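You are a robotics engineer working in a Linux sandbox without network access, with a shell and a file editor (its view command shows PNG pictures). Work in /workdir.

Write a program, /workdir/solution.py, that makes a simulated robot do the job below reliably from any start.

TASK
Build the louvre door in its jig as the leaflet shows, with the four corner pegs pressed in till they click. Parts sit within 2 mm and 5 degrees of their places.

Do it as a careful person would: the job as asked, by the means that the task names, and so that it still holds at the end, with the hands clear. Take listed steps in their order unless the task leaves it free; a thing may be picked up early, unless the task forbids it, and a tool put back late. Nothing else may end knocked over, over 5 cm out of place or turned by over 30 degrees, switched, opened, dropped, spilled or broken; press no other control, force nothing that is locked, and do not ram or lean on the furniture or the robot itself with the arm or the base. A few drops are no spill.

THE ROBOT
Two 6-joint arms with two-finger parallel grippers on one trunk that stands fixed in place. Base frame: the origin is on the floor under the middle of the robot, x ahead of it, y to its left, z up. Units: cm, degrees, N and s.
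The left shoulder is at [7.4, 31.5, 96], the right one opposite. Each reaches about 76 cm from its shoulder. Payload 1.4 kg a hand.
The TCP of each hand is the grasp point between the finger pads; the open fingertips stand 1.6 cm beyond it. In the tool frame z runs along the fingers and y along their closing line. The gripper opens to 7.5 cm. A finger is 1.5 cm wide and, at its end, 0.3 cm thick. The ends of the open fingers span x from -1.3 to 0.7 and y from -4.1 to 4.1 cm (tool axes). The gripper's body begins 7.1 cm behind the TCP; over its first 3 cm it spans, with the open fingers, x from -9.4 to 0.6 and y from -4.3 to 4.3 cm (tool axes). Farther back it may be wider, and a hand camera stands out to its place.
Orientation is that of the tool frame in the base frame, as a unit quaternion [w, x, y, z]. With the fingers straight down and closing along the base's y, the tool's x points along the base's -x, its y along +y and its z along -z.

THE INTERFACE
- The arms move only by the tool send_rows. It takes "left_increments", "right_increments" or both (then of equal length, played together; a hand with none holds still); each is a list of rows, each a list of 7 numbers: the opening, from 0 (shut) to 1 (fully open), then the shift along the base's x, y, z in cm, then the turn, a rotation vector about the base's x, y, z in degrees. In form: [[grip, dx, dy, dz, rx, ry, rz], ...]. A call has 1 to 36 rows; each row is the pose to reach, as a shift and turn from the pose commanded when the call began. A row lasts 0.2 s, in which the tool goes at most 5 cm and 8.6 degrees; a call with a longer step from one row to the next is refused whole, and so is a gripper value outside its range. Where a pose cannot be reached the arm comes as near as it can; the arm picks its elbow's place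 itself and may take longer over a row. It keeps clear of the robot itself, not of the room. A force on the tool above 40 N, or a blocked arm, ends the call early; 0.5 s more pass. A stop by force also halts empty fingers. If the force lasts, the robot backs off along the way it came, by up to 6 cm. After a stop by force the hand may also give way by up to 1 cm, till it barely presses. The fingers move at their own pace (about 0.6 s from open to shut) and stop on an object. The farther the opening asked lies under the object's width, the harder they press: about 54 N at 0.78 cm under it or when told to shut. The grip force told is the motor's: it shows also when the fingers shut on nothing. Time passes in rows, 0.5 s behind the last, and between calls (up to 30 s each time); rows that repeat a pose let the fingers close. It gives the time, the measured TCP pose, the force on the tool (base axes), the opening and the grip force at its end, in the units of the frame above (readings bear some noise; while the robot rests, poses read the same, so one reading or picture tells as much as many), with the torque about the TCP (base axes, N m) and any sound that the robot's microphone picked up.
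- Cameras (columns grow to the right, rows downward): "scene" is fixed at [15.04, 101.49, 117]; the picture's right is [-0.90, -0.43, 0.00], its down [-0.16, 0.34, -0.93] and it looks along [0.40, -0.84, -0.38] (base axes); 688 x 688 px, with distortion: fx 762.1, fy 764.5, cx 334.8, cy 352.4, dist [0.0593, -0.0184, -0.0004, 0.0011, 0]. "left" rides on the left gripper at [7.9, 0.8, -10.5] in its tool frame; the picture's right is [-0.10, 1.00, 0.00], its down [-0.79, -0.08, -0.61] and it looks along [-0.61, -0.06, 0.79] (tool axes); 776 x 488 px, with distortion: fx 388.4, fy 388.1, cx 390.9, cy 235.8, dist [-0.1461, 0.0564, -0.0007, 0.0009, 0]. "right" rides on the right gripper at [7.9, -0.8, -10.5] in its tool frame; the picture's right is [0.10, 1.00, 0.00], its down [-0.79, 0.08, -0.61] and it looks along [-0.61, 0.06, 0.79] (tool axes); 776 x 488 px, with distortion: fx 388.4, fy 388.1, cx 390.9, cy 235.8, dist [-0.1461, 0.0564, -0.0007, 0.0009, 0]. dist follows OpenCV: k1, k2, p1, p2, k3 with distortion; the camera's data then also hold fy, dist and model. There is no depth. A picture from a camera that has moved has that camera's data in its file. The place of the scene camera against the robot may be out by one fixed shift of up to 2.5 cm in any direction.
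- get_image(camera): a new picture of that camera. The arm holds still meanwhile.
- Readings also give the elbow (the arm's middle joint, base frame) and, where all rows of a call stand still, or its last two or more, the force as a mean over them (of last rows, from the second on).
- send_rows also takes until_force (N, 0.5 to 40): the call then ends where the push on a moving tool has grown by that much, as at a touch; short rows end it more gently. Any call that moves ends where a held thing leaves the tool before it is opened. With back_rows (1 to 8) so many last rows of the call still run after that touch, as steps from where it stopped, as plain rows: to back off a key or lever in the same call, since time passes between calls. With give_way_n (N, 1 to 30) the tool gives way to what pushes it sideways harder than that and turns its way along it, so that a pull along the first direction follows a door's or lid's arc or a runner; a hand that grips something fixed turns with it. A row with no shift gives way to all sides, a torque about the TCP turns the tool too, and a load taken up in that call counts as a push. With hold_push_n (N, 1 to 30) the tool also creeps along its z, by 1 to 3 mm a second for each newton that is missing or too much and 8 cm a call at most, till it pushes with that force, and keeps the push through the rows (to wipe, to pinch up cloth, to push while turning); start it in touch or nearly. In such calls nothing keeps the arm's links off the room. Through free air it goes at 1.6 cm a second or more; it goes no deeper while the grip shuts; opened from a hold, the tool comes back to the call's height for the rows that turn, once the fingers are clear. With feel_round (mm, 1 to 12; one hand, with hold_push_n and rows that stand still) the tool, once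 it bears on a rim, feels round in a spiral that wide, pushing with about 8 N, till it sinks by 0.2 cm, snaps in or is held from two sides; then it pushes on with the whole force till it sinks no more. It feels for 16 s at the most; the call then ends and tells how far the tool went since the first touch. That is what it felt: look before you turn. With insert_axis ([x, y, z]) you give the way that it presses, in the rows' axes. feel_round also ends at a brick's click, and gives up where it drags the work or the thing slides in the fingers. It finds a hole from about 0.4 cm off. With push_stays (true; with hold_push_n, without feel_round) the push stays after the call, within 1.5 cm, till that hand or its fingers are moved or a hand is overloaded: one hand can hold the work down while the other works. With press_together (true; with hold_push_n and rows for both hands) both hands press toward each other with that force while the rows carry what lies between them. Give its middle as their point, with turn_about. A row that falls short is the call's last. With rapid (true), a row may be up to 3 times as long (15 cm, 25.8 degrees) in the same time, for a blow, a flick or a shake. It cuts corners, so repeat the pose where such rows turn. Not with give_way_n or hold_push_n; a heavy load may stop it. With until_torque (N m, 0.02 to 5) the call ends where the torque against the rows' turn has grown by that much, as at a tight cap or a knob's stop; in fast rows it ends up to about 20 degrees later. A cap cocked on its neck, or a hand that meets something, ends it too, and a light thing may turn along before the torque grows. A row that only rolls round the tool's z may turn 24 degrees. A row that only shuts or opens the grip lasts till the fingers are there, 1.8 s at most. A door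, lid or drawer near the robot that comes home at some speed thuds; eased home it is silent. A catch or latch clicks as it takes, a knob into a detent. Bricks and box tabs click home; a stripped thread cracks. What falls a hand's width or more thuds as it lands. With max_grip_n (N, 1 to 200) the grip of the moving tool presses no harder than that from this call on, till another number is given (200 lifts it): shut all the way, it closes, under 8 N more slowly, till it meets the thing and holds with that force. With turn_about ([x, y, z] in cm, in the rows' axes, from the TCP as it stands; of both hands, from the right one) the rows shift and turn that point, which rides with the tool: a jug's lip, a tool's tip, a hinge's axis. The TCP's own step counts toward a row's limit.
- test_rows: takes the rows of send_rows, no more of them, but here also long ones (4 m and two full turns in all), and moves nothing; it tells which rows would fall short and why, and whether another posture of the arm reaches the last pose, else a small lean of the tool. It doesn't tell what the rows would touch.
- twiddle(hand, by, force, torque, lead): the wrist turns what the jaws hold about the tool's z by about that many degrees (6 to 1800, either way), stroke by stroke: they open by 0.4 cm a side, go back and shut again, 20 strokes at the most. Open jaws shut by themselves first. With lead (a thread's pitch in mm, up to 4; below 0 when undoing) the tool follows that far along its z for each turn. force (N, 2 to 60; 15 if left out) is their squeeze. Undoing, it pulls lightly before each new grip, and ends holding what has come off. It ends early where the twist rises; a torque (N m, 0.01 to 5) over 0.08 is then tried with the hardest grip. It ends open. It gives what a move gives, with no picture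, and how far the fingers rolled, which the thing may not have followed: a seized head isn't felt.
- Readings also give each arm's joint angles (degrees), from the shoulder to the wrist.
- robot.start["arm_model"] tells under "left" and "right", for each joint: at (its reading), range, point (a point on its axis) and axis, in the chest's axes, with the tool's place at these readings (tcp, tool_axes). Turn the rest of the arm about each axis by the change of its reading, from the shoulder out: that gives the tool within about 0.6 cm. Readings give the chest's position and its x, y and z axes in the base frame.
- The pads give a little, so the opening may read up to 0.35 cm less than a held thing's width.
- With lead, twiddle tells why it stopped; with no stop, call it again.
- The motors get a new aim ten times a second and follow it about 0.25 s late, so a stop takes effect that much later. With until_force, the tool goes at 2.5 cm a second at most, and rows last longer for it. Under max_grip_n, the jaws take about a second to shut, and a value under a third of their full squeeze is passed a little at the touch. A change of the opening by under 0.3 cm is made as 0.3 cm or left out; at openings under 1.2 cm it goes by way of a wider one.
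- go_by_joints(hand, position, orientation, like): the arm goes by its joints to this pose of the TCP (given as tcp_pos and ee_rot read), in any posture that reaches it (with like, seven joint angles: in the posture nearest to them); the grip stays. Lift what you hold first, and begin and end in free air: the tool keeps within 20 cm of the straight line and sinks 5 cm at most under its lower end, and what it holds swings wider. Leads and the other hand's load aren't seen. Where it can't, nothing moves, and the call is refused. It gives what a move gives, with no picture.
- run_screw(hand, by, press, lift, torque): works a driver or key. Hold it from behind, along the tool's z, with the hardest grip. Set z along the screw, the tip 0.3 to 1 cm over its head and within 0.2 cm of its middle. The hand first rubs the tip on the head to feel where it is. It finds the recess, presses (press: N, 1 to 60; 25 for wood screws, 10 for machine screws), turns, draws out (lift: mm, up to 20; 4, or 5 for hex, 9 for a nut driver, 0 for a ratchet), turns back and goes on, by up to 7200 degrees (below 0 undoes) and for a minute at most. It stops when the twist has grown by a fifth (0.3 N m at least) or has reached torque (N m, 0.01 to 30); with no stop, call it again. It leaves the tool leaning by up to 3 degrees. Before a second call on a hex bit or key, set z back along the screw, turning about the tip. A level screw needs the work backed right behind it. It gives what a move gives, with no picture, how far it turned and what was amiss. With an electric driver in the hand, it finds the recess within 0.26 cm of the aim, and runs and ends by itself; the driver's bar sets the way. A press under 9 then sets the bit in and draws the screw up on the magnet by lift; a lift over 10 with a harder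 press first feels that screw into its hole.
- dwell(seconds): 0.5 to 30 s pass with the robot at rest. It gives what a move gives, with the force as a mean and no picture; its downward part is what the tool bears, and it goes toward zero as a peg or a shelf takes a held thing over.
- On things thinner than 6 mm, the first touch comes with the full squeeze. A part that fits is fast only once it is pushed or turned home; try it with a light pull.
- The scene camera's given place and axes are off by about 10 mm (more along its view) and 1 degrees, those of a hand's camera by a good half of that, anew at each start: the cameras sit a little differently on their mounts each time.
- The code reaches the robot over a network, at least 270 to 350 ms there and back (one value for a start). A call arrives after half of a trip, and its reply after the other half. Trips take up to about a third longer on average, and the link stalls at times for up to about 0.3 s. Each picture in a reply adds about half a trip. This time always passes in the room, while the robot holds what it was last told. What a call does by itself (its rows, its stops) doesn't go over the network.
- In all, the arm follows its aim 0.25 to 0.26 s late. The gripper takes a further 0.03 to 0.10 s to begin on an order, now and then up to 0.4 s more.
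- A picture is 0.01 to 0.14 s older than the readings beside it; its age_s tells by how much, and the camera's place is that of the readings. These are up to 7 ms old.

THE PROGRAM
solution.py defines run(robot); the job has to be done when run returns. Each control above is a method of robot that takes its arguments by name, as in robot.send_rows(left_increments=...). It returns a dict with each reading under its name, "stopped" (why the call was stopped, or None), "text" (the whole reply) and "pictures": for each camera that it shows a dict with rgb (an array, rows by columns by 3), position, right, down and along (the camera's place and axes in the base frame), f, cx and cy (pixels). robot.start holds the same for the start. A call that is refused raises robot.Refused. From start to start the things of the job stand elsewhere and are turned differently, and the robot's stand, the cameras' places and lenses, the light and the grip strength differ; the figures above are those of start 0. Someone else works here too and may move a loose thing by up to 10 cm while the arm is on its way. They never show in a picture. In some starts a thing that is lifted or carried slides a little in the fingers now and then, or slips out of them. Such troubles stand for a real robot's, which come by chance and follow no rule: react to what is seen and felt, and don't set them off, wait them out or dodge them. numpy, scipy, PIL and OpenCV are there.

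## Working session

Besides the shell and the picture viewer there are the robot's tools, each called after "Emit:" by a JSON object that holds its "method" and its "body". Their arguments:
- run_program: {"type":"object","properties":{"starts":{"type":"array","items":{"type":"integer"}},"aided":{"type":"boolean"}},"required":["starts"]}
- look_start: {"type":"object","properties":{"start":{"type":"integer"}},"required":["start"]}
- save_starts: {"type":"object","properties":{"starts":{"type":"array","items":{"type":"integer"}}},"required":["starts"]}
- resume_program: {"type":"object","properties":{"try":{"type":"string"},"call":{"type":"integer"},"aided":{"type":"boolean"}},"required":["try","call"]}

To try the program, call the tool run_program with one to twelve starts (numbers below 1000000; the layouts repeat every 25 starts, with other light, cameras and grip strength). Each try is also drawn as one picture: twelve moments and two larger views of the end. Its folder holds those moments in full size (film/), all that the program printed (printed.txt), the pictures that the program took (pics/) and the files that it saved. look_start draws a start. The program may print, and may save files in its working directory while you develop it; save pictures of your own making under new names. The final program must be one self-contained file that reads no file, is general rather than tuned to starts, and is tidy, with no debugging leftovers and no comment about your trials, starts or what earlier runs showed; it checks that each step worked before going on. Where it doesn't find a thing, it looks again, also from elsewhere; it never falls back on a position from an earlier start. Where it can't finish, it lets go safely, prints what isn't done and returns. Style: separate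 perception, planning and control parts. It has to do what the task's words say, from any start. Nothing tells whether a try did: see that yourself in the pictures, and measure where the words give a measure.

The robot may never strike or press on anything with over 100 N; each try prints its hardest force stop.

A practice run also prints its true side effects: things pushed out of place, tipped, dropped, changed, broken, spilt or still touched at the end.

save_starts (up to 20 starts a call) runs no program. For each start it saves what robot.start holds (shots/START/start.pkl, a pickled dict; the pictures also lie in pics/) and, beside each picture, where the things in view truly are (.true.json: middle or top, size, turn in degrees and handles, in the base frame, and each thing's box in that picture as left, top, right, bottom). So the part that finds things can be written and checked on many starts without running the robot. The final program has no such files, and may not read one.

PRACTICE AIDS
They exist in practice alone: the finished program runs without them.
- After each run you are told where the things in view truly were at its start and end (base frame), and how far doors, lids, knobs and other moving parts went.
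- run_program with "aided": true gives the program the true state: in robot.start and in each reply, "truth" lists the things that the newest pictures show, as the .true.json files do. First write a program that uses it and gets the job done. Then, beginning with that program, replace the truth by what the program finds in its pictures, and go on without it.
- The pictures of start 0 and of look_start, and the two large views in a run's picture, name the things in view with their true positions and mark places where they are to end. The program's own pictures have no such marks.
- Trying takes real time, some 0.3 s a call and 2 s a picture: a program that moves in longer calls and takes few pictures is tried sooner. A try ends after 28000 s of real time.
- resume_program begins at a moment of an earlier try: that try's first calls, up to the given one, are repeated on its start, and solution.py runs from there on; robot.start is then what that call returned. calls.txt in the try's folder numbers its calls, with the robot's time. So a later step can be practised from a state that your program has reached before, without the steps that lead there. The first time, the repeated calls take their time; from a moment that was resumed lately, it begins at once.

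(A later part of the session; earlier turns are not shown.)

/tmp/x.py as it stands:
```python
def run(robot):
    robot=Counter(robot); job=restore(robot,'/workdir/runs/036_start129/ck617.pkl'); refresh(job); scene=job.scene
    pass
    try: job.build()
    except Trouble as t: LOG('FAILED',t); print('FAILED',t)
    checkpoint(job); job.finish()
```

```bash
cd /workdir && ls && wc -l src/*.py && ls runs | tail -20 && cat dev/build.sh dev/res.sh dev/lg.sh dev/tr.sh
```

```text
dev
pics
runs
shots
solution.py
src
start0
summ.py
   144 src/a_geometry.py
   211 src/b_shapes.py
   143 src/c_arm.py
   282 src/d_perception.py
   203 src/e_parts.py
   242 src/e_scene.py
   404 src/f_planning.py
   183 src/h_control.py
   153 src/i_scout.py
   234 src/j_handler.py
   148 src/k_job.py
  2347 total
034_start108
034_start113
034_start114
034_start75
034_start84
035_start84
036_start126
036_start127
036_start129
036_start130
036_start131
037_start129
038_start129
039_start129
040_start129
041_start132
041_start135
041_start136
041_start137
041_start138
#!/bin/bash
# usage: build.sh [extra files appended]
cd /workdir; (cat src/[a-z]_*.py; echo 'def LOG(*a): pass') > dev/lib.py; cat dev/lib.py "$@" > solution.py
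#!/bin/bash
# res.sh RUN START CALL [python code run on job before going on]
cd /workdir
cat > /tmp/x.py <<EOT
def run(robot):
    robot=Counter(robot); job=restore(robot,'/workdir/runs/$(printf %03d $1)_start$2/ck$3.pkl'); refresh(job); scene=job.scene
    $4
    try: job.build()
    except Trouble as t: LOG('FAILED',t); print('FAILED',t)
    checkpoint(job); job.finish()
EOT
dev/build.sh dev/hooks.py /tmp/x.py
#!/bin/bash
# brief log: lg.sh RUN START [from call] [to call] [extra pattern to hide]
awk -v a=${3:-0} -v b=${4:-99999} '{n=substr($1,2)+0; if(n>=a&&n<=b) print}' /workdir/runs/$(printf %03d $1)_start$2/log.txt | grep -v "${5:-station\|above\|at grip\|door v\|CHECK\|held v\|found slat\|found cover\|found rail\|stile \[}" | sed 's/np.float64//g; s/array//g; s/  */ /g' | cut -c1-170
#!/bin/bash
# troubles of a run: tr.sh RUN
for d in /workdir/runs/$(printf %03d $1)_start*; do echo "--- ${d##*/} clicks $(grep -c 'heard snap' $d/log.txt) slid $(grep -c SLID $d/log.txt)"; grep "TROUBLE\|LOST\|FAILED\|STOP\|NOTE" $d/log.txt | grep -v "heard snap" | sed 's/  */ /g' | cut -c1-110 | head -${2:-14}; done
```

```bash
cd /workdir && cat src/k_job.py
```

```text
# ======================================================================================
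# The job
# ======================================================================================

class Job:
    def __init__(self, robot):
        self.rig = Rig(robot)
        self.scene, self.scout = self.rig.scene, Scout(self.rig)
        self.handler = Handler(self.rig, self.scout)

    def keep_jig_in_reach(self, seat):
        goal = working_place(self.scene, self.scout.first_jig, seat)
        if jig_miss(self.scene.jig, goal) > 1.6:
            self.handler.shift_jig(goal)

    def fetch(self, seat):
        """Take up a part for this seat."""
        plan = plan_next(self.scene, seat)
        if plan is None:
            self.scout.survey_anew(seat.kind)
            plan = plan_next(self.scene, seat)
        if plan is None:
            raise Trouble(f"there is no {seat.kind.name} in reach")
        LOG("==", seat.name, plan.hand, "cost", round(plan.cost, 1), "to seat" if plan.seat else "to hand" if plan.target is None else "to rest", plan.part.pose[:3, 3], "roll", plan.roll, "held", plan.held[:3, 3], plan.held[:3, 0])  # dev
        self.handler.pick(plan)

    def looks_at(self, seat, view):
        """This picture, if any, and then more of them from round the seat; a slat must not be seen edge-on."""
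        hand = view.hand if view else HANDS[int((self.scene.jig @ seat.pose)[1, 3] < 0)]
        yield from [view] if view and seat.kind is not SLAT else []
        for yaw, pitch in ((-65, -8), (-110, 0), (-40, -15)) if seat.kind is SLAT else ((-40, 15), (-85, 15), (0, 15)):
            yield self.rig.look_at(hand, (self.scene.jig @ seat.pose)[:3, 3], 20 if seat.kind is PEG else 26, yaw * SIDE[hand], pitch)

    def inspect(self, seat, first_view=None):
        """See how the part in this seat sits; one that has gone astray counts as loose again."""
        scene, kind, amiss = self.scene, seat.kind, []
        for view in self.looks_at(seat, first_view):
            jig = scene.sight_jig(view) if view is first_view else self.scout.sight_jig(view)
            fit = None if jig is None else scene.sight_in_seat(view, jig, seat)
            LOG(f"  RESULT {seat.name} v{view.number}", fit and (fit.count, round(fit.share, 2), to_twist(inverse(seat.turned_like(seat.nominal, fit.pose)) @ fit.pose), round(seat.height_of(fit.pose), 2)))  # dev
            if fit and seat.height_of(fit.pose) < 0.25:
                return seat.note(fit.pose)
            amiss += [fit] if fit else []
            if len(amiss) > 1 and amiss[0].share + amiss[1].share > 1.4:
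                break
        seat.taken, seat.presses = None, 0
        if not amiss:
            raise Lost(kind, (scene.jig @ seat.pose)[:3, 3])
        fit = max(amiss, key=lambda fit: fit.merit)
        scene.add(Part(kind, scene.jig @ fit.pose, fit.cov))
        raise Trouble(f"the {seat.name} does not sit right")

    def advance(self, seat, sure):
        """Do the next thing that this seat needs."""
        self.keep_jig_in_reach(seat)
        if seat.taken is None:
            if self.scene.load is None:
                self.fetch(seat)
            if self.scene.load.target is None:
                self.handler.hand_over(seat)
            elif self.scene.load.seat is None:
                self.handler.relay(sure)
            else:
                self.inspect(seat, self.handler.insert(sure))
                seat.done = seat.kind is not PEG
        elif seat.kind is PEG:
            view, clicked = self.handler.press(seat.taken[:3, 3] + (0, 0, PegShape.HALF))
            seat.presses += 1
            self.inspect(seat, view)
            seat.done = clicked or seat.presses > 1 and seat.taken[2, 3] < 2.2
        else:
            self.inspect(seat)
            seat.done = True

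    def fill(self, seat):
        """Work on this seat till its part is home; what goes wrong is cleared up and tried anew."""
        troubles = 0
        for _ in range(20):
            if seat.done:
                return
            try:
                try:
                    self.advance(seat, sure=troubles > 0)
                except Trouble:
                    if self.scene.load:
                        self.handler.check_load()
                    raise
            except Lost as lost:
                LOG("LOST", lost, lost.near)  # dev
                self.scout.search(lost.kind, lost.near)
            except Trouble as trouble:
                LOG("TROUBLE", trouble)  # dev
                troubles += 1
                if troubles > 5:
                    raise
        raise Trouble(f"the {seat.name} is not in")

    def review(self, step):
        """Look over the parts of a step once more; those that this picture does not bear out count as not done."""
        scene = self.scene
        hand = min(self.rig.busy, default="left")
        view = self.rig.look_at(hand, scene.jig[:3, 3] - (2, 0, 0), 32, -20 * SIDE[hand], 10)
        jig = scene.sight_jig(view)
        for seat in step:
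            fit = None if jig is None else scene.sight_in_seat(view, jig, seat)
            LOG(f"  review {seat.name} v{view.number}", fit and (fit.count, round(fit.share, 2), round(seat.height_of(fit.pose), 2)))  # dev
            seat.done = fit is not None and seat.height_of(fit.pose) < 0.3

    def build(self):
        if self.scout.first_jig is None:  # dev
            self.scout.calibrate()
            for hand in ("right", "left"):
                self.scout.survey(hand)
        for step in self.scene.steps:
            if all(seat.done for seat in step) and step is not self.scene.steps[-1]: continue  # dev
            for seat in step:
                if not seat.done: checkpoint(self)  # dev
                self.fill(seat)
            if step[0].kind is not PEG:
                self.review(step)
                for seat in step:
                    self.fill(seat)

    def finish(self):
        """Put down what is still held, and take the hands away."""
        with contextlib.suppress(Trouble):
            if self.scene.load:
                self.handler.put_back()
        with contextlib.suppress(Trouble):
            if self.scene.load:
                self.handler.lay_down(spare_place(self.scene, self.scene.load))
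        for hand in HANDS:
            with contextlib.suppress(Trouble):
                self.rig.park(hand)


def run(robot):
    job = Job(robot)
    try:
        job.build()
    except Trouble as trouble:
        print(f"Stopped: {trouble}.")
    finally:
        job.finish()
    undone = [seat.name for seat in job.scene.seats if not seat.done]
    print("Not done: " + ", ".join(undone) if undone else "The louvre door is built.")
```

```bash
cd /workdir && cat src/a_geometry.py src/b_shapes.py src/c_arm.py
```

```text
"""Build the louvre door in its jig: stiles, rails, pegs, slats, cover strips.

Parts of this file: geometry, shapes, arm model, perception, planning, control, the job.
Lengths are in cm, angles in degrees.  A pose is a 4 x 4 matrix; a twist is a shift and a rotation vector.
"""
import contextlib
import copy
import dataclasses
import functools
import itertools

import cv2
import numpy as np
from scipy.spatial.transform import Rotation

HANDS = ("left", "right")
OTHER = {"left": "right", "right": "left"}
UP = np.array([0.0, 0.0, 1.0])
RANDOM = np.random.default_rng(0)


class Trouble(Exception):
    """A step did not work out."""


# ======================================================================================
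# Geometry
# ======================================================================================

def rot(x=0.0, y=0.0, z=0.0):
    """Rotation matrix of a rotation vector."""
    return cv2.Rodrigues(np.radians([x, y, z]))[0]


def rotvec(matrix):
    return np.degrees(Rotation.from_matrix(matrix).as_rotvec())


def pose(position=(0, 0, 0), matrix=None):
    out = np.eye(4)
    out[:3, 3] = position
    if matrix is not None:
        out[:3, :3] = matrix
    return out


def shift(x=0.0, y=0.0, z=0.0):
    return pose((x, y, z))


def turn(x=0.0, y=0.0, z=0.0):
    return pose(matrix=rot(x, y, z))


def inverse(a):
    return np.linalg.inv(a)


def apply(a, points):
    return np.asarray(points, float) @ a[:3, :3].T + a[:3, 3]


def from_twist(twist):
    return pose(twist[:3], rot(*twist[3:]))


def to_twist(a):
    return np.r_[a[:3, 3], rotvec(a[:3, :3])]


def between(a, b, share):
    """The pose that lies this share of the way from a to b."""
    return a @ from_twist(to_twist(inverse(a) @ b) * share)


def heading(a):
    return np.degrees(np.arctan2(a[1, 0], a[0, 0]))


def tilt(a):
    return np.degrees(np.arccos(np.clip(a[2, 2], -1, 1)))


def level(a, z=None):
    """The same place and heading, lying flat."""
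    return pose((a[0, 3], a[1, 3], a[2, 3] if z is None else z), rot(z=heading(a)))


def spread(*sigmas):
    """Covariance of a twist with these six standard deviations."""
    return np.diag(np.square(np.array(sigmas, float)))


def carry_spread(cov, frame):
    """Covariance of a twist about `frame`, as seen in the frame that `frame` is given in."""
    adjoint = np.zeros((6, 6))
    adjoint[:3, :3] = adjoint[3:, 3:] = frame[:3, :3]
    adjoint[:3, 3:] = np.radians(np.cross(frame[:3, 3], frame[:3, :3].T).T)
    return adjoint @ cov @ adjoint.T


class Blocks:
    """A set of boxes, each with a pose of its middle and its half sizes."""

    def __init__(self, poses=(), halves=()):
        self.poses = np.array(poses, float).reshape(-1, 4, 4)
        self.halves = np.array(halves, float).reshape(-1, 3)

    @staticmethod
    def box(corner, opposite, frame=None):
        corner, opposite = np.array(corner, float), np.array(opposite, float)
        middle = pose((corner + opposite) / 2)
        return Blocks([middle if frame is None else frame @ middle], [np.abs(opposite - corner) / 2])

    def __add__(self, other):
        return Blocks(np.concatenate([self.poses, other.poses]), np.concatenate([self.halves, other.halves]))

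    def moved(self, a):
        return Blocks(a @ self.poses, self.halves)

    def local(self, points):
        return (points[None] - self.poses[:, None, :3, 3]) @ self.poses[:, :3, :3]

    def near(self, point, radius):
        keep = self.distances(np.array([point]))[:, 0] < radius
        return Blocks(self.poses[keep], self.halves[keep])

    def distances(self, points):
        """Signed distance of each point from each box."""
        over = np.abs(self.local(points)) - self.halves[:, None]
        return np.linalg.norm(np.maximum(over, 0), axis=2) + np.minimum(over.max(2), 0)

    def distance(self, points):
        return self.distances(points).min(0, initial=99.0)

    def hide(self, points, eye, slack=0.03):
        """Which points cannot be seen from the eye."""
        start = self.local(points)
        way = self.local(np.array([eye])) - start
        way[np.abs(way) < 1e-9] = 1e-9
        half = self.halves[:, None] - slack
        one, two = (-half - start) / way, (half - start) / way
        enter, leave = np.minimum(one, two).max(2), np.maximum(one, two).min(2)
        return ((enter < leave) & (leave > 0) & (enter < 1)).any(0)


# ======================================================================================
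# Shapes: a part has its origin in its middle and its length along x
# ======================================================================================

BENCH, TRAY_TOP, JIG_FLOOR = 74.0, 74.9, 76.6
PANEL, DOOR_TOP, SLANT = 0.25, 2.8, 35.0
BOTH = (1, -1)


class Shape:
    """Edge samples and solid blocks of a rigid thing."""

    def __init__(self):
        self.points, self.tangents, self.blocks = np.zeros((0, 3)), np.zeros((0, 3)), Blocks()

    def add_edges(self, points, tangents):
        self.points = np.vstack([self.points, points])
        self.tangents = np.vstack([self.tangents, np.broadcast_to(tangents, np.shape(points))])

    def line(self, start, end, count):
        start, way = np.array(start, float), np.subtract(end, start)
        self.add_edges(start + np.outer(np.arange(1, count + 1) / (count + 1), way), way / np.linalg.norm(way))

    def circle(self, middle, radius, count=12):
        angles = np.arange(count) * 2 * np.pi / count
        self.add_edges(middle + radius * np.c_[np.cos(angles), np.sin(angles), 0 * angles],
                       np.c_[-np.sin(angles), np.cos(angles), 0 * angles])

    def box(self, corner, opposite):
        self.blocks += Blocks.box(corner, opposite)

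    def include(self, other, place):
        self.add_edges(apply(place, other.points), other.tangents @ place[:3, :3].T)
        self.blocks += other.blocks.moved(place)

    def edges(self, eye):
        return self.points, self.tangents


class PegShape(Shape):
    """A chamfered cylinder, whose outline depends on where it is seen from."""

    RADIUS, HALF, CHAMFER = 0.49, 1.5, 0.11

    def __init__(self):
        super().__init__()
        self.box((-self.HALF, -0.33, -0.33), (self.HALF, 0.33, 0.33))

    def edges(self, eye):
        outline, shoulder = Shape(), self.HALF - self.CHAMFER
        facing, graze = np.arctan2(eye[2], eye[1]), np.arccos(min(self.RADIUS / np.hypot(eye[1], eye[2]), 1))
        angles = facing + np.arange(20) * np.pi / 10
        radial = np.c_[0 * angles, np.cos(angles), np.sin(angles)]
        for end in BOTH:
            flank = self.RADIUS * np.array([0, np.cos(facing + end * graze), np.sin(facing + end * graze)])
            outline.line(flank - (shoulder, 0, 0), flank + (shoulder, 0, 0), 10)
            axial = np.array([end, 0, 0])
            for reach, radius, face in ((shoulder, self.RADIUS, radial), (self.HALF, self.RADIUS - self.CHAMFER, axial)):
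                ring = reach * axial + radius * radial
                seen = (((eye - ring) * face).sum(1) > 0) != (((eye - ring) * (radial + axial)).sum(1) > 0)
                seen |= face is axial and eye @ axial > 0.55 * np.linalg.norm(eye)
                outline.add_edges(ring[seen], np.cross([1, 0, 0], radial[seen]))
        return outline.points, outline.tangents


def jig_shape():
    """The origin is the middle of the jig's floor; x points away from the red corners."""
    shape, length, width, depth = Shape(), 16.1, 13.3, JIG_FLOOR - BENCH
    shape.box((-length, -width, -depth), (length, width, 0))
    shape.box((-10.75, -7.75, 0), (10.75, 7.75, PANEL))
    for e in BOTH:
        for x, y, z, count in ((length, width, 0, 24), (length, width, -depth, 20), (10.75, 7.75, PANEL, 12)):
            shape.line((-x, e * y, z), (x, e * y, z), count)
            shape.line((e * x, -y, z), (e * x, y, z), count - 4)
        for t in BOTH:
            shape.line((e * length, t * width, 0), (e * length, t * width, -depth), 3)
            for z, bevel, sides in ((0, 0, 6), (0.79, 0, 2), (0.98, 0.21, 6)):
                x, y = 14.59 + bevel, 11.59 + bevel
                ring = [(10.37, y), (x, y), (x, 7.37), (15.78, 7.37), (15.78, 12.78), (10.37, 12.78), (10.37, y)]
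                for a, b, count in zip(ring, ring[1:], (6, 6, 2, 8, 8, 2)[:sides]):
                    shape.line((e * a[0], t * a[1], z), (e * b[0], t * b[1], z), count)
                for corner in ((10.37, y), (x, 7.37)) if z else ():
                    shape.box((e * corner[0], t * corner[1], 0), (e * 15.78, t * 12.78, z))
    return shape


def stile_shape(side):
    """The slots open toward -y on the left stile (side 1), toward +y on the right one, and sink toward +x."""
    shape, slope = Shape(), np.tan(np.radians(SLANT))
    outer, inner, back = 1.8 * side, -1.8 * side, -1.0 * side
    shape.box((-14.5, -1.8, -1.4), (14.5, 1.8, -0.08))
    shape.box((-10.88, -1.8, -0.08), (10.88, 1.8, 1.32))
    shape.line((-10.88, outer, 1.38), (10.88, outer, 1.38), 24)
    for e in BOTH:
        shape.line((-14.5, e * 1.8, -1.4), (14.5, e * 1.8, -1.4), 16)
        for y in (outer, inner):
            shape.line((e * 10.88, y, 0), (e * 14.5, y, 0), 5)
            shape.line((e * 10.88, y, 0), (e * 10.88, y, 1.4), 2)
            shape.line((e * 14.5, y, 0), (e * 14.5, y, -1.4), 2)
        for x, z in ((14.5, -1.4), (14.5, 0), (10.88, 0), (10.88, 1.4)):
            shape.line((e * x, -1.8, z), (e * x, 1.8, z), 6)
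        shape.circle((e * 12.7, 0, -0.08), 0.5, 10)
        shape.circle((e * 8.0, 0, 1.32), 0.41, 8)
    for x in np.arange(-9, 10, 2.0):
        shape.line((x - 0.39, inner, 1.37), (x - 0.39, back, 1.37), 2)
        shape.line((x - 1.2, back, 1.38), (x - 0.39, back, 1.38), 1)
        shape.line((x - 0.39, inner, 1.4), (x + 0.5, inner, 1.4), 1)
        for wall in (x - 0.22, x + 0.57):
            shape.line((wall - 1.2 * slope, inner, 1.2), (wall + 0.8 * slope, inner, -0.8), 3)
    return shape


def rail_shape():
    shape = Shape()
    shape.box((-11.5, -1.8, 0), (11.5, 1.8, 1.4))
    shape.box((-7.88, -1.78, -1.4), (7.88, 1.78, 0))
    for e in BOTH:
        shape.line((-11.5, e * 1.8, 1.4), (11.5, e * 1.8, 1.4), 26)
        shape.line((-7.88, e * 1.78, -1.4), (7.88, e * 1.78, -1.4), 12)
        for x, z in ((11.5, 1.4), (11.5, 0), (7.88, -1.4)):
            shape.line((e * x, -1.8, z), (e * x, 1.8, z), 6)
        for y in (1.79, -1.79):
            shape.line((e * 7.88, y, 0), (e * 11.5, y, 0), 4)
            shape.line((e * 7.88, y, 0), (e * 7.88, y, -1.4), 2)
            shape.line((e * 11.5, y, 0), (e * 11.5, y, 1.4), 2)
        shape.circle((e * 9.7, 0, 1.4), 0.5, 12)
    return shape


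def slat_shape():
    """Seen edge-on, a slat's ends are told from what lies behind by where its long edges stop: they are sampled closely there."""
    shape, along = Shape(), 8.47 * np.sin(np.radians(np.linspace(-80, 80, 22)))
    for y, z in ((0.31, 1.11), (0.15, 1.3)):
        shape.box((-8.55, -y, -z), (8.55, y, z))
    for a, b in itertools.product(BOTH, BOTH):
        for y, z in ((0.31, 1.11), (0.15, 1.3)):
            shape.add_edges([(x, a * y, b * z) for x in along], (1, 0, 0))
        shape.line((a * 8.54, b * 0.31, -1.3), (a * 8.54, b * 0.31, 1.3), 5)
        shape.line((a * 8.65, -0.16, b * 1.18), (a * 8.65, 0.16, b * 1.18), 8)
        shape.line((a * 8.54, -0.16, b * 1.3), (a * 8.54, 0.16, b * 1.3), 4)
    return shape


def strip_shape():
    """The origin is the middle of the board; the dowels point down."""
    shape = Shape()
    shape.box((-10.8, -1.66, -0.42), (10.8, 1.66, 0.36))
    for e in BOTH:
        for z in (-0.42, 0.36):
            shape.line((-10.8, e * 1.68, z), (10.8, e * 1.68, z), 14)
        for z in (-0.42, 0.42):
            shape.line((e * 10.8, -1.7, z), (e * 10.8, 1.7, z), 10)
        for y in (1.69, -1.69):
            shape.line((e * 10.8, y, -0.5), (e * 10.8, y, 0.42), 3)
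        shape.circle((e * 8.0, 0, -1.44), 0.36, 8)
        shape.box((e * 8.0 - 0.25, -0.25, -1.44), (e * 8.0 + 0.25, 0.25, -0.42))
    return shape


def tray_shape():
    """The tray of the frame's parts; the origin is the middle of its peg holder."""
    shape = Shape()
    shape.box((-9.5, -1.18, -0.5), (9.5, 1.18, 0.5))
    shape.box((-16.5, -1.88, -1.4), (16.5, 27.16, -0.5))
    for e in BOTH:
        shape.line((-16.5, 12.64 + e * 14.52, -0.5), (16.5, 12.64 + e * 14.52, -0.5), 16)
        shape.line((e * 16.5, -1.88, -0.5), (e * 16.5, 27.16, -0.5), 16)
        shape.line((-9.5, e * 1.18, 0.5), (9.5, e * 1.18, 0.5), 14)
        shape.line((e * 9.5, -1.18, 0.5), (e * 9.5, 1.18, 0.5), 4)
        for x in (2.5, 7.5):
            shape.circle((e * x, 0, 0.5), 0.51, 10)
    return shape


FINGER_TIP, FINGER_FRONT, FINGER_REAR = 1.6, 0.6, -0.72
# Sections of a finger: place along the tool's z, rear edge along x, thickness.
FINGER_SECTIONS = [(1.6, -0.72, 0.28), (-1.1, -3.0, 0.75), (-5.0, -6.4, 2.4), (-6.1, -9.4, 2.4)]


def gripper_pieces(opening):
    """Points whose convex hulls cover the fingers and the gripper's body, in the tool frame."""
    pieces = []
    for side in BOTH:
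        rings = [np.array([(x, side * (opening / 2 + y), z) for x in (FINGER_FRONT, rear) for y in (0, thick)])
                 for z, rear, thick in FINGER_SECTIONS]
        pieces += [np.vstack([a, (a + b) / 2, b]) for a, b in zip(rings, rings[1:])]
    pieces.append(np.array(list(itertools.product((0.7, -9.4), np.linspace(-3.7, 3.7, 5), (-6.1, -7.1)))))
    pieces.append(np.array(list(itertools.product((0.3, -9.4), np.linspace(-4.5, 4.5, 5), (-7.1, -10.1)))))
    return pieces


def finger_shape(hand, opening):
    """The outlines of the fingers as the hand's camera sees them."""
    shape = Shape()
    for side in BOTH:
        def at(x, y, z):
            return x, side * SIDE[hand] * (opening / 2 + y), z

        front, tip = at(FINGER_FRONT, 0, FINGER_TIP), at(FINGER_FRONT, 0.278, FINGER_TIP)
        knee, rear = at(FINGER_FRONT, 0.753, -1.1), at(-0.726, 0, FINGER_TIP)
        shape.line(front, tip, 3)
        shape.line(tip, knee, 12)
        shape.line(knee, at(FINGER_FRONT, 1.96, -4.0), 14)
        if opening > 2:
            shape.line(front, rear, 5)
            shape.line(rear, at(-4.17, 0.146, -2.5), 16)
        if side < 0 and opening > 4:
            shape.line(at(FINGER_FRONT, 0.5, -6.094), at(FINGER_FRONT, 2.2, -6.094), 8)
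    return shape


# ======================================================================================
# Arm model
# ======================================================================================

SIDE = {"left": 1, "right": -1}
JOINT_LOW = np.array([-148.0, -88, 2, -88, 2, -118])
JOINT_HIGH = np.array([173.0, 118, 175, 88, 178, 118])
JOINT_STIFFNESS = np.array([90.0, 110, 85, 10, 10, 10])  # N m per radian
SHOULDER_OFFSET, UPPER_ARM, FOREARM, ELBOW_BEND, WRIST_LINK = 2.0, 26.4, 25.225, 13.76, 7.4
WRIST_TO_TCP = np.array([4.4, 0, 16.6])


def arm_base(hand):
    return np.array([6.0, 30.0 * SIDE[hand], 96.0])


def arm_points(hand, joints):
    """Shoulder, elbow, wrist pitch joint and wrist middle, and the tool's axes."""
    side = SIDE[hand]
    swing = rot(z=-side * joints[0])
    pitches = np.radians([joints[1], joints[1] + joints[2] - ELBOW_BEND, joints[1] + joints[2] + joints[3]])
    links = np.array([UPPER_ARM, FOREARM, WRIST_LINK])[:, None] * np.c_[np.sin(pitches), np.zeros(3), np.cos(pitches)]
    points = np.cumsum(np.vstack([[SHOULDER_OFFSET, 0, 0], links]), 0) @ swing.T + arm_base(hand)
    axes = swing @ rot(y=np.degrees(pitches[2])) @ rot(x=-side * (joints[4] - 90)) @ rot(z=-side * joints[5])
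    return points, axes


def forward(hand, joints):
    points, axes = arm_points(hand, joints)
    return pose(points[3] + axes @ WRIST_TO_TCP, axes)


def backward(hand, tools):
    """Joint angles for one tool pose or an array of them; the elbow is straight where it is out of reach."""
    side, axes = SIDE[hand], tools[..., :3, :3]
    wrist = tools[..., :3, 3] - axes @ WRIST_TO_TCP - arm_base(hand)
    swing = np.arctan2(wrist[..., 1], wrist[..., 0])
    cos, sin = np.cos(swing)[..., None], np.sin(swing)[..., None]
    outward, across = cos * axes[..., 0, :] + sin * axes[..., 1, :], cos * axes[..., 1, :] - sin * axes[..., 0, :]
    pitch = np.arctan2(outward[..., 2], axes[..., 2, 2]) % (2 * np.pi)
    out = np.hypot(wrist[..., 0], wrist[..., 1]) - SHOULDER_OFFSET - WRIST_LINK * np.sin(pitch)
    up = wrist[..., 2] - WRIST_LINK * np.cos(pitch)
    bend = np.clip((out ** 2 + up ** 2 - UPPER_ARM ** 2 - FOREARM ** 2) / (2 * UPPER_ARM * FOREARM), -1, 1)
    elbow = np.arccos(bend)
    lift = np.arctan2(out, up) - np.arctan2(FOREARM * np.sin(elbow), UPPER_ARM + FOREARM * bend)
    elbow = elbow + np.radians(ELBOW_BEND)
    return np.degrees(np.stack([-side * swing, lift, elbow, pitch - lift - elbow,
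                                np.pi / 2 + side * np.arcsin(np.clip(across[..., 2], -1, 1)),
                                -side * np.arctan2(across[..., 0], across[..., 1])], -1))


def give(hand, joints, force):
    """By how much the soft joints yield when the fingertips push with this force."""
    tips = np.array([apply(forward(hand, joints + step), (0, 0, FINGER_TIP)) for step in np.vstack([np.zeros(6), np.eye(6) * 0.01])])
    torques = np.degrees(tips[1:] - tips[0]) @ force
    return np.degrees(torques / JOINT_STIFFNESS)


def joint_room(joints):
    """Degrees left to the nearest joint limit or to a straight elbow; negative if there is none."""
    room = np.minimum(joints - JOINT_LOW, JOINT_HIGH - joints).min(-1)
    return np.minimum(room, (joints[..., 2] - ELBOW_BEND - 10) / 2)


class Calibration:
    """Maps joint readings to true tool poses: joint offsets, sag and the arm's foot, learnt from sightings of the jig."""

    ARM_SIGMAS = [1.5, 1.5, 1.5, 2.5, 2.5, 3.5] + [0.7, 0.7, 1.5, 1.0] + [0.5, 0.4, 0.3, 0.6, 0.6, 0.3]
    SIZE = len(ARM_SIGMAS)

    def __init__(self):
        self.state = np.zeros(2 * self.SIZE + 3)
        self.cov = np.diag(np.square(self.ARM_SIGMAS * 2 + [1.0] * 3))
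        self.forget_jig(np.eye(4))

    def forget_jig(self, guess):
        self.state[-3:] = guess[0, 3], guess[1, 3], heading(guess)
        self.hold_jig()
        self.loosen_jig(5, 10)

    def hold_jig(self):
        self.cov[-3:], self.cov[:, -3:] = 0, 0

    def loosen_jig(self, distance, angle):
        self.cov[-3:, -3:] += np.diag(np.square([distance, distance, angle]))

    def jig(self, state=None):
        x, y, yaw = (self.state if state is None else state)[-3:]
        return pose((x, y, JIG_FLOOR), rot(z=yaw))

    def tool(self, hand, joints, state=None):
        own = (self.state if state is None else state)[self.SIZE * HANDS.index(hand):][:self.SIZE]
        points, axes = arm_points(hand, joints)
        weight = points[3] + 5 * axes[:, 2]
        hinge = np.cross([0, 0, 1], points[0] - arm_base(hand)) / SHOULDER_OFFSET
        hinges = np.array([hinge, hinge, hinge, -SIDE[hand] * np.cross(hinge, points[3] - points[2]) / WRIST_LINK])
        levers = np.einsum("ij,ij->i", np.cross(weight - points, [0, 0, -1]), hinges)
        sag = np.r_[0, own[6:10] * (levers - [35, 25, 0, 0]) / [20, 20, 12, 12], 0]
        foot = pose(arm_base(hand))
        return foot @ from_twist(own[10:]) @ inverse(foot) @ forward(hand, joints + own[:6] + sag)

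    def truly(self, hand, reading):
        """The true pose of the tool for a pose that is read."""
        joints = backward(hand, reading)
        return self.tool(hand, joints) @ inverse(forward(hand, joints)) @ reading

    def as_read(self, hand, tool):
        """The pose that is read when the tool truly has this one."""
        reading = tool
        for _ in range(4):
            reading = tool @ inverse(self.truly(hand, reading)) @ reading
        return reading

    def room(self, hand, tools):
        """About how far the joints stay from their limits at these true poses."""
        joints = backward(hand, tools)
        return np.minimum(joint_room(joints), joint_room(joints - self.state[self.SIZE * HANDS.index(hand):][:6]))

    def slopes(self, function):
        here = inverse(function(self.state))
        return np.stack([to_twist(here @ function(self.state + step)) / 0.01
                         for step in np.eye(len(self.state)) * 0.01], 1)

    def tool_spread(self, hand, joints):
        """How far the tool may be from where it is thought to be, relative to the jig."""
        slopes = self.slopes(lambda state: inverse(self.jig(state)) @ self.tool(hand, joints, state))
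        return slopes @ self.cov @ slopes.T

    def learn(self, hand, joints, tool_in_jig, cov):
        """Take in one measured pose of the tool relative to the jig."""
        def predicted(state):
            return inverse(self.jig(state)) @ self.tool(hand, joints, state)

        before = self.state.copy()
        for _ in range(2):
            slopes = self.slopes(predicted)
            miss = to_twist(inverse(predicted(self.state)) @ tool_in_jig) + slopes @ (self.state - before)
            gain = self.cov @ slopes.T @ np.linalg.inv(slopes @ self.cov @ slopes.T + cov)
            self.state = before + gain @ miss
        self.cov = self.cov - gain @ slopes @ self.cov
        self.cov = (self.cov + self.cov.T) / 2
```

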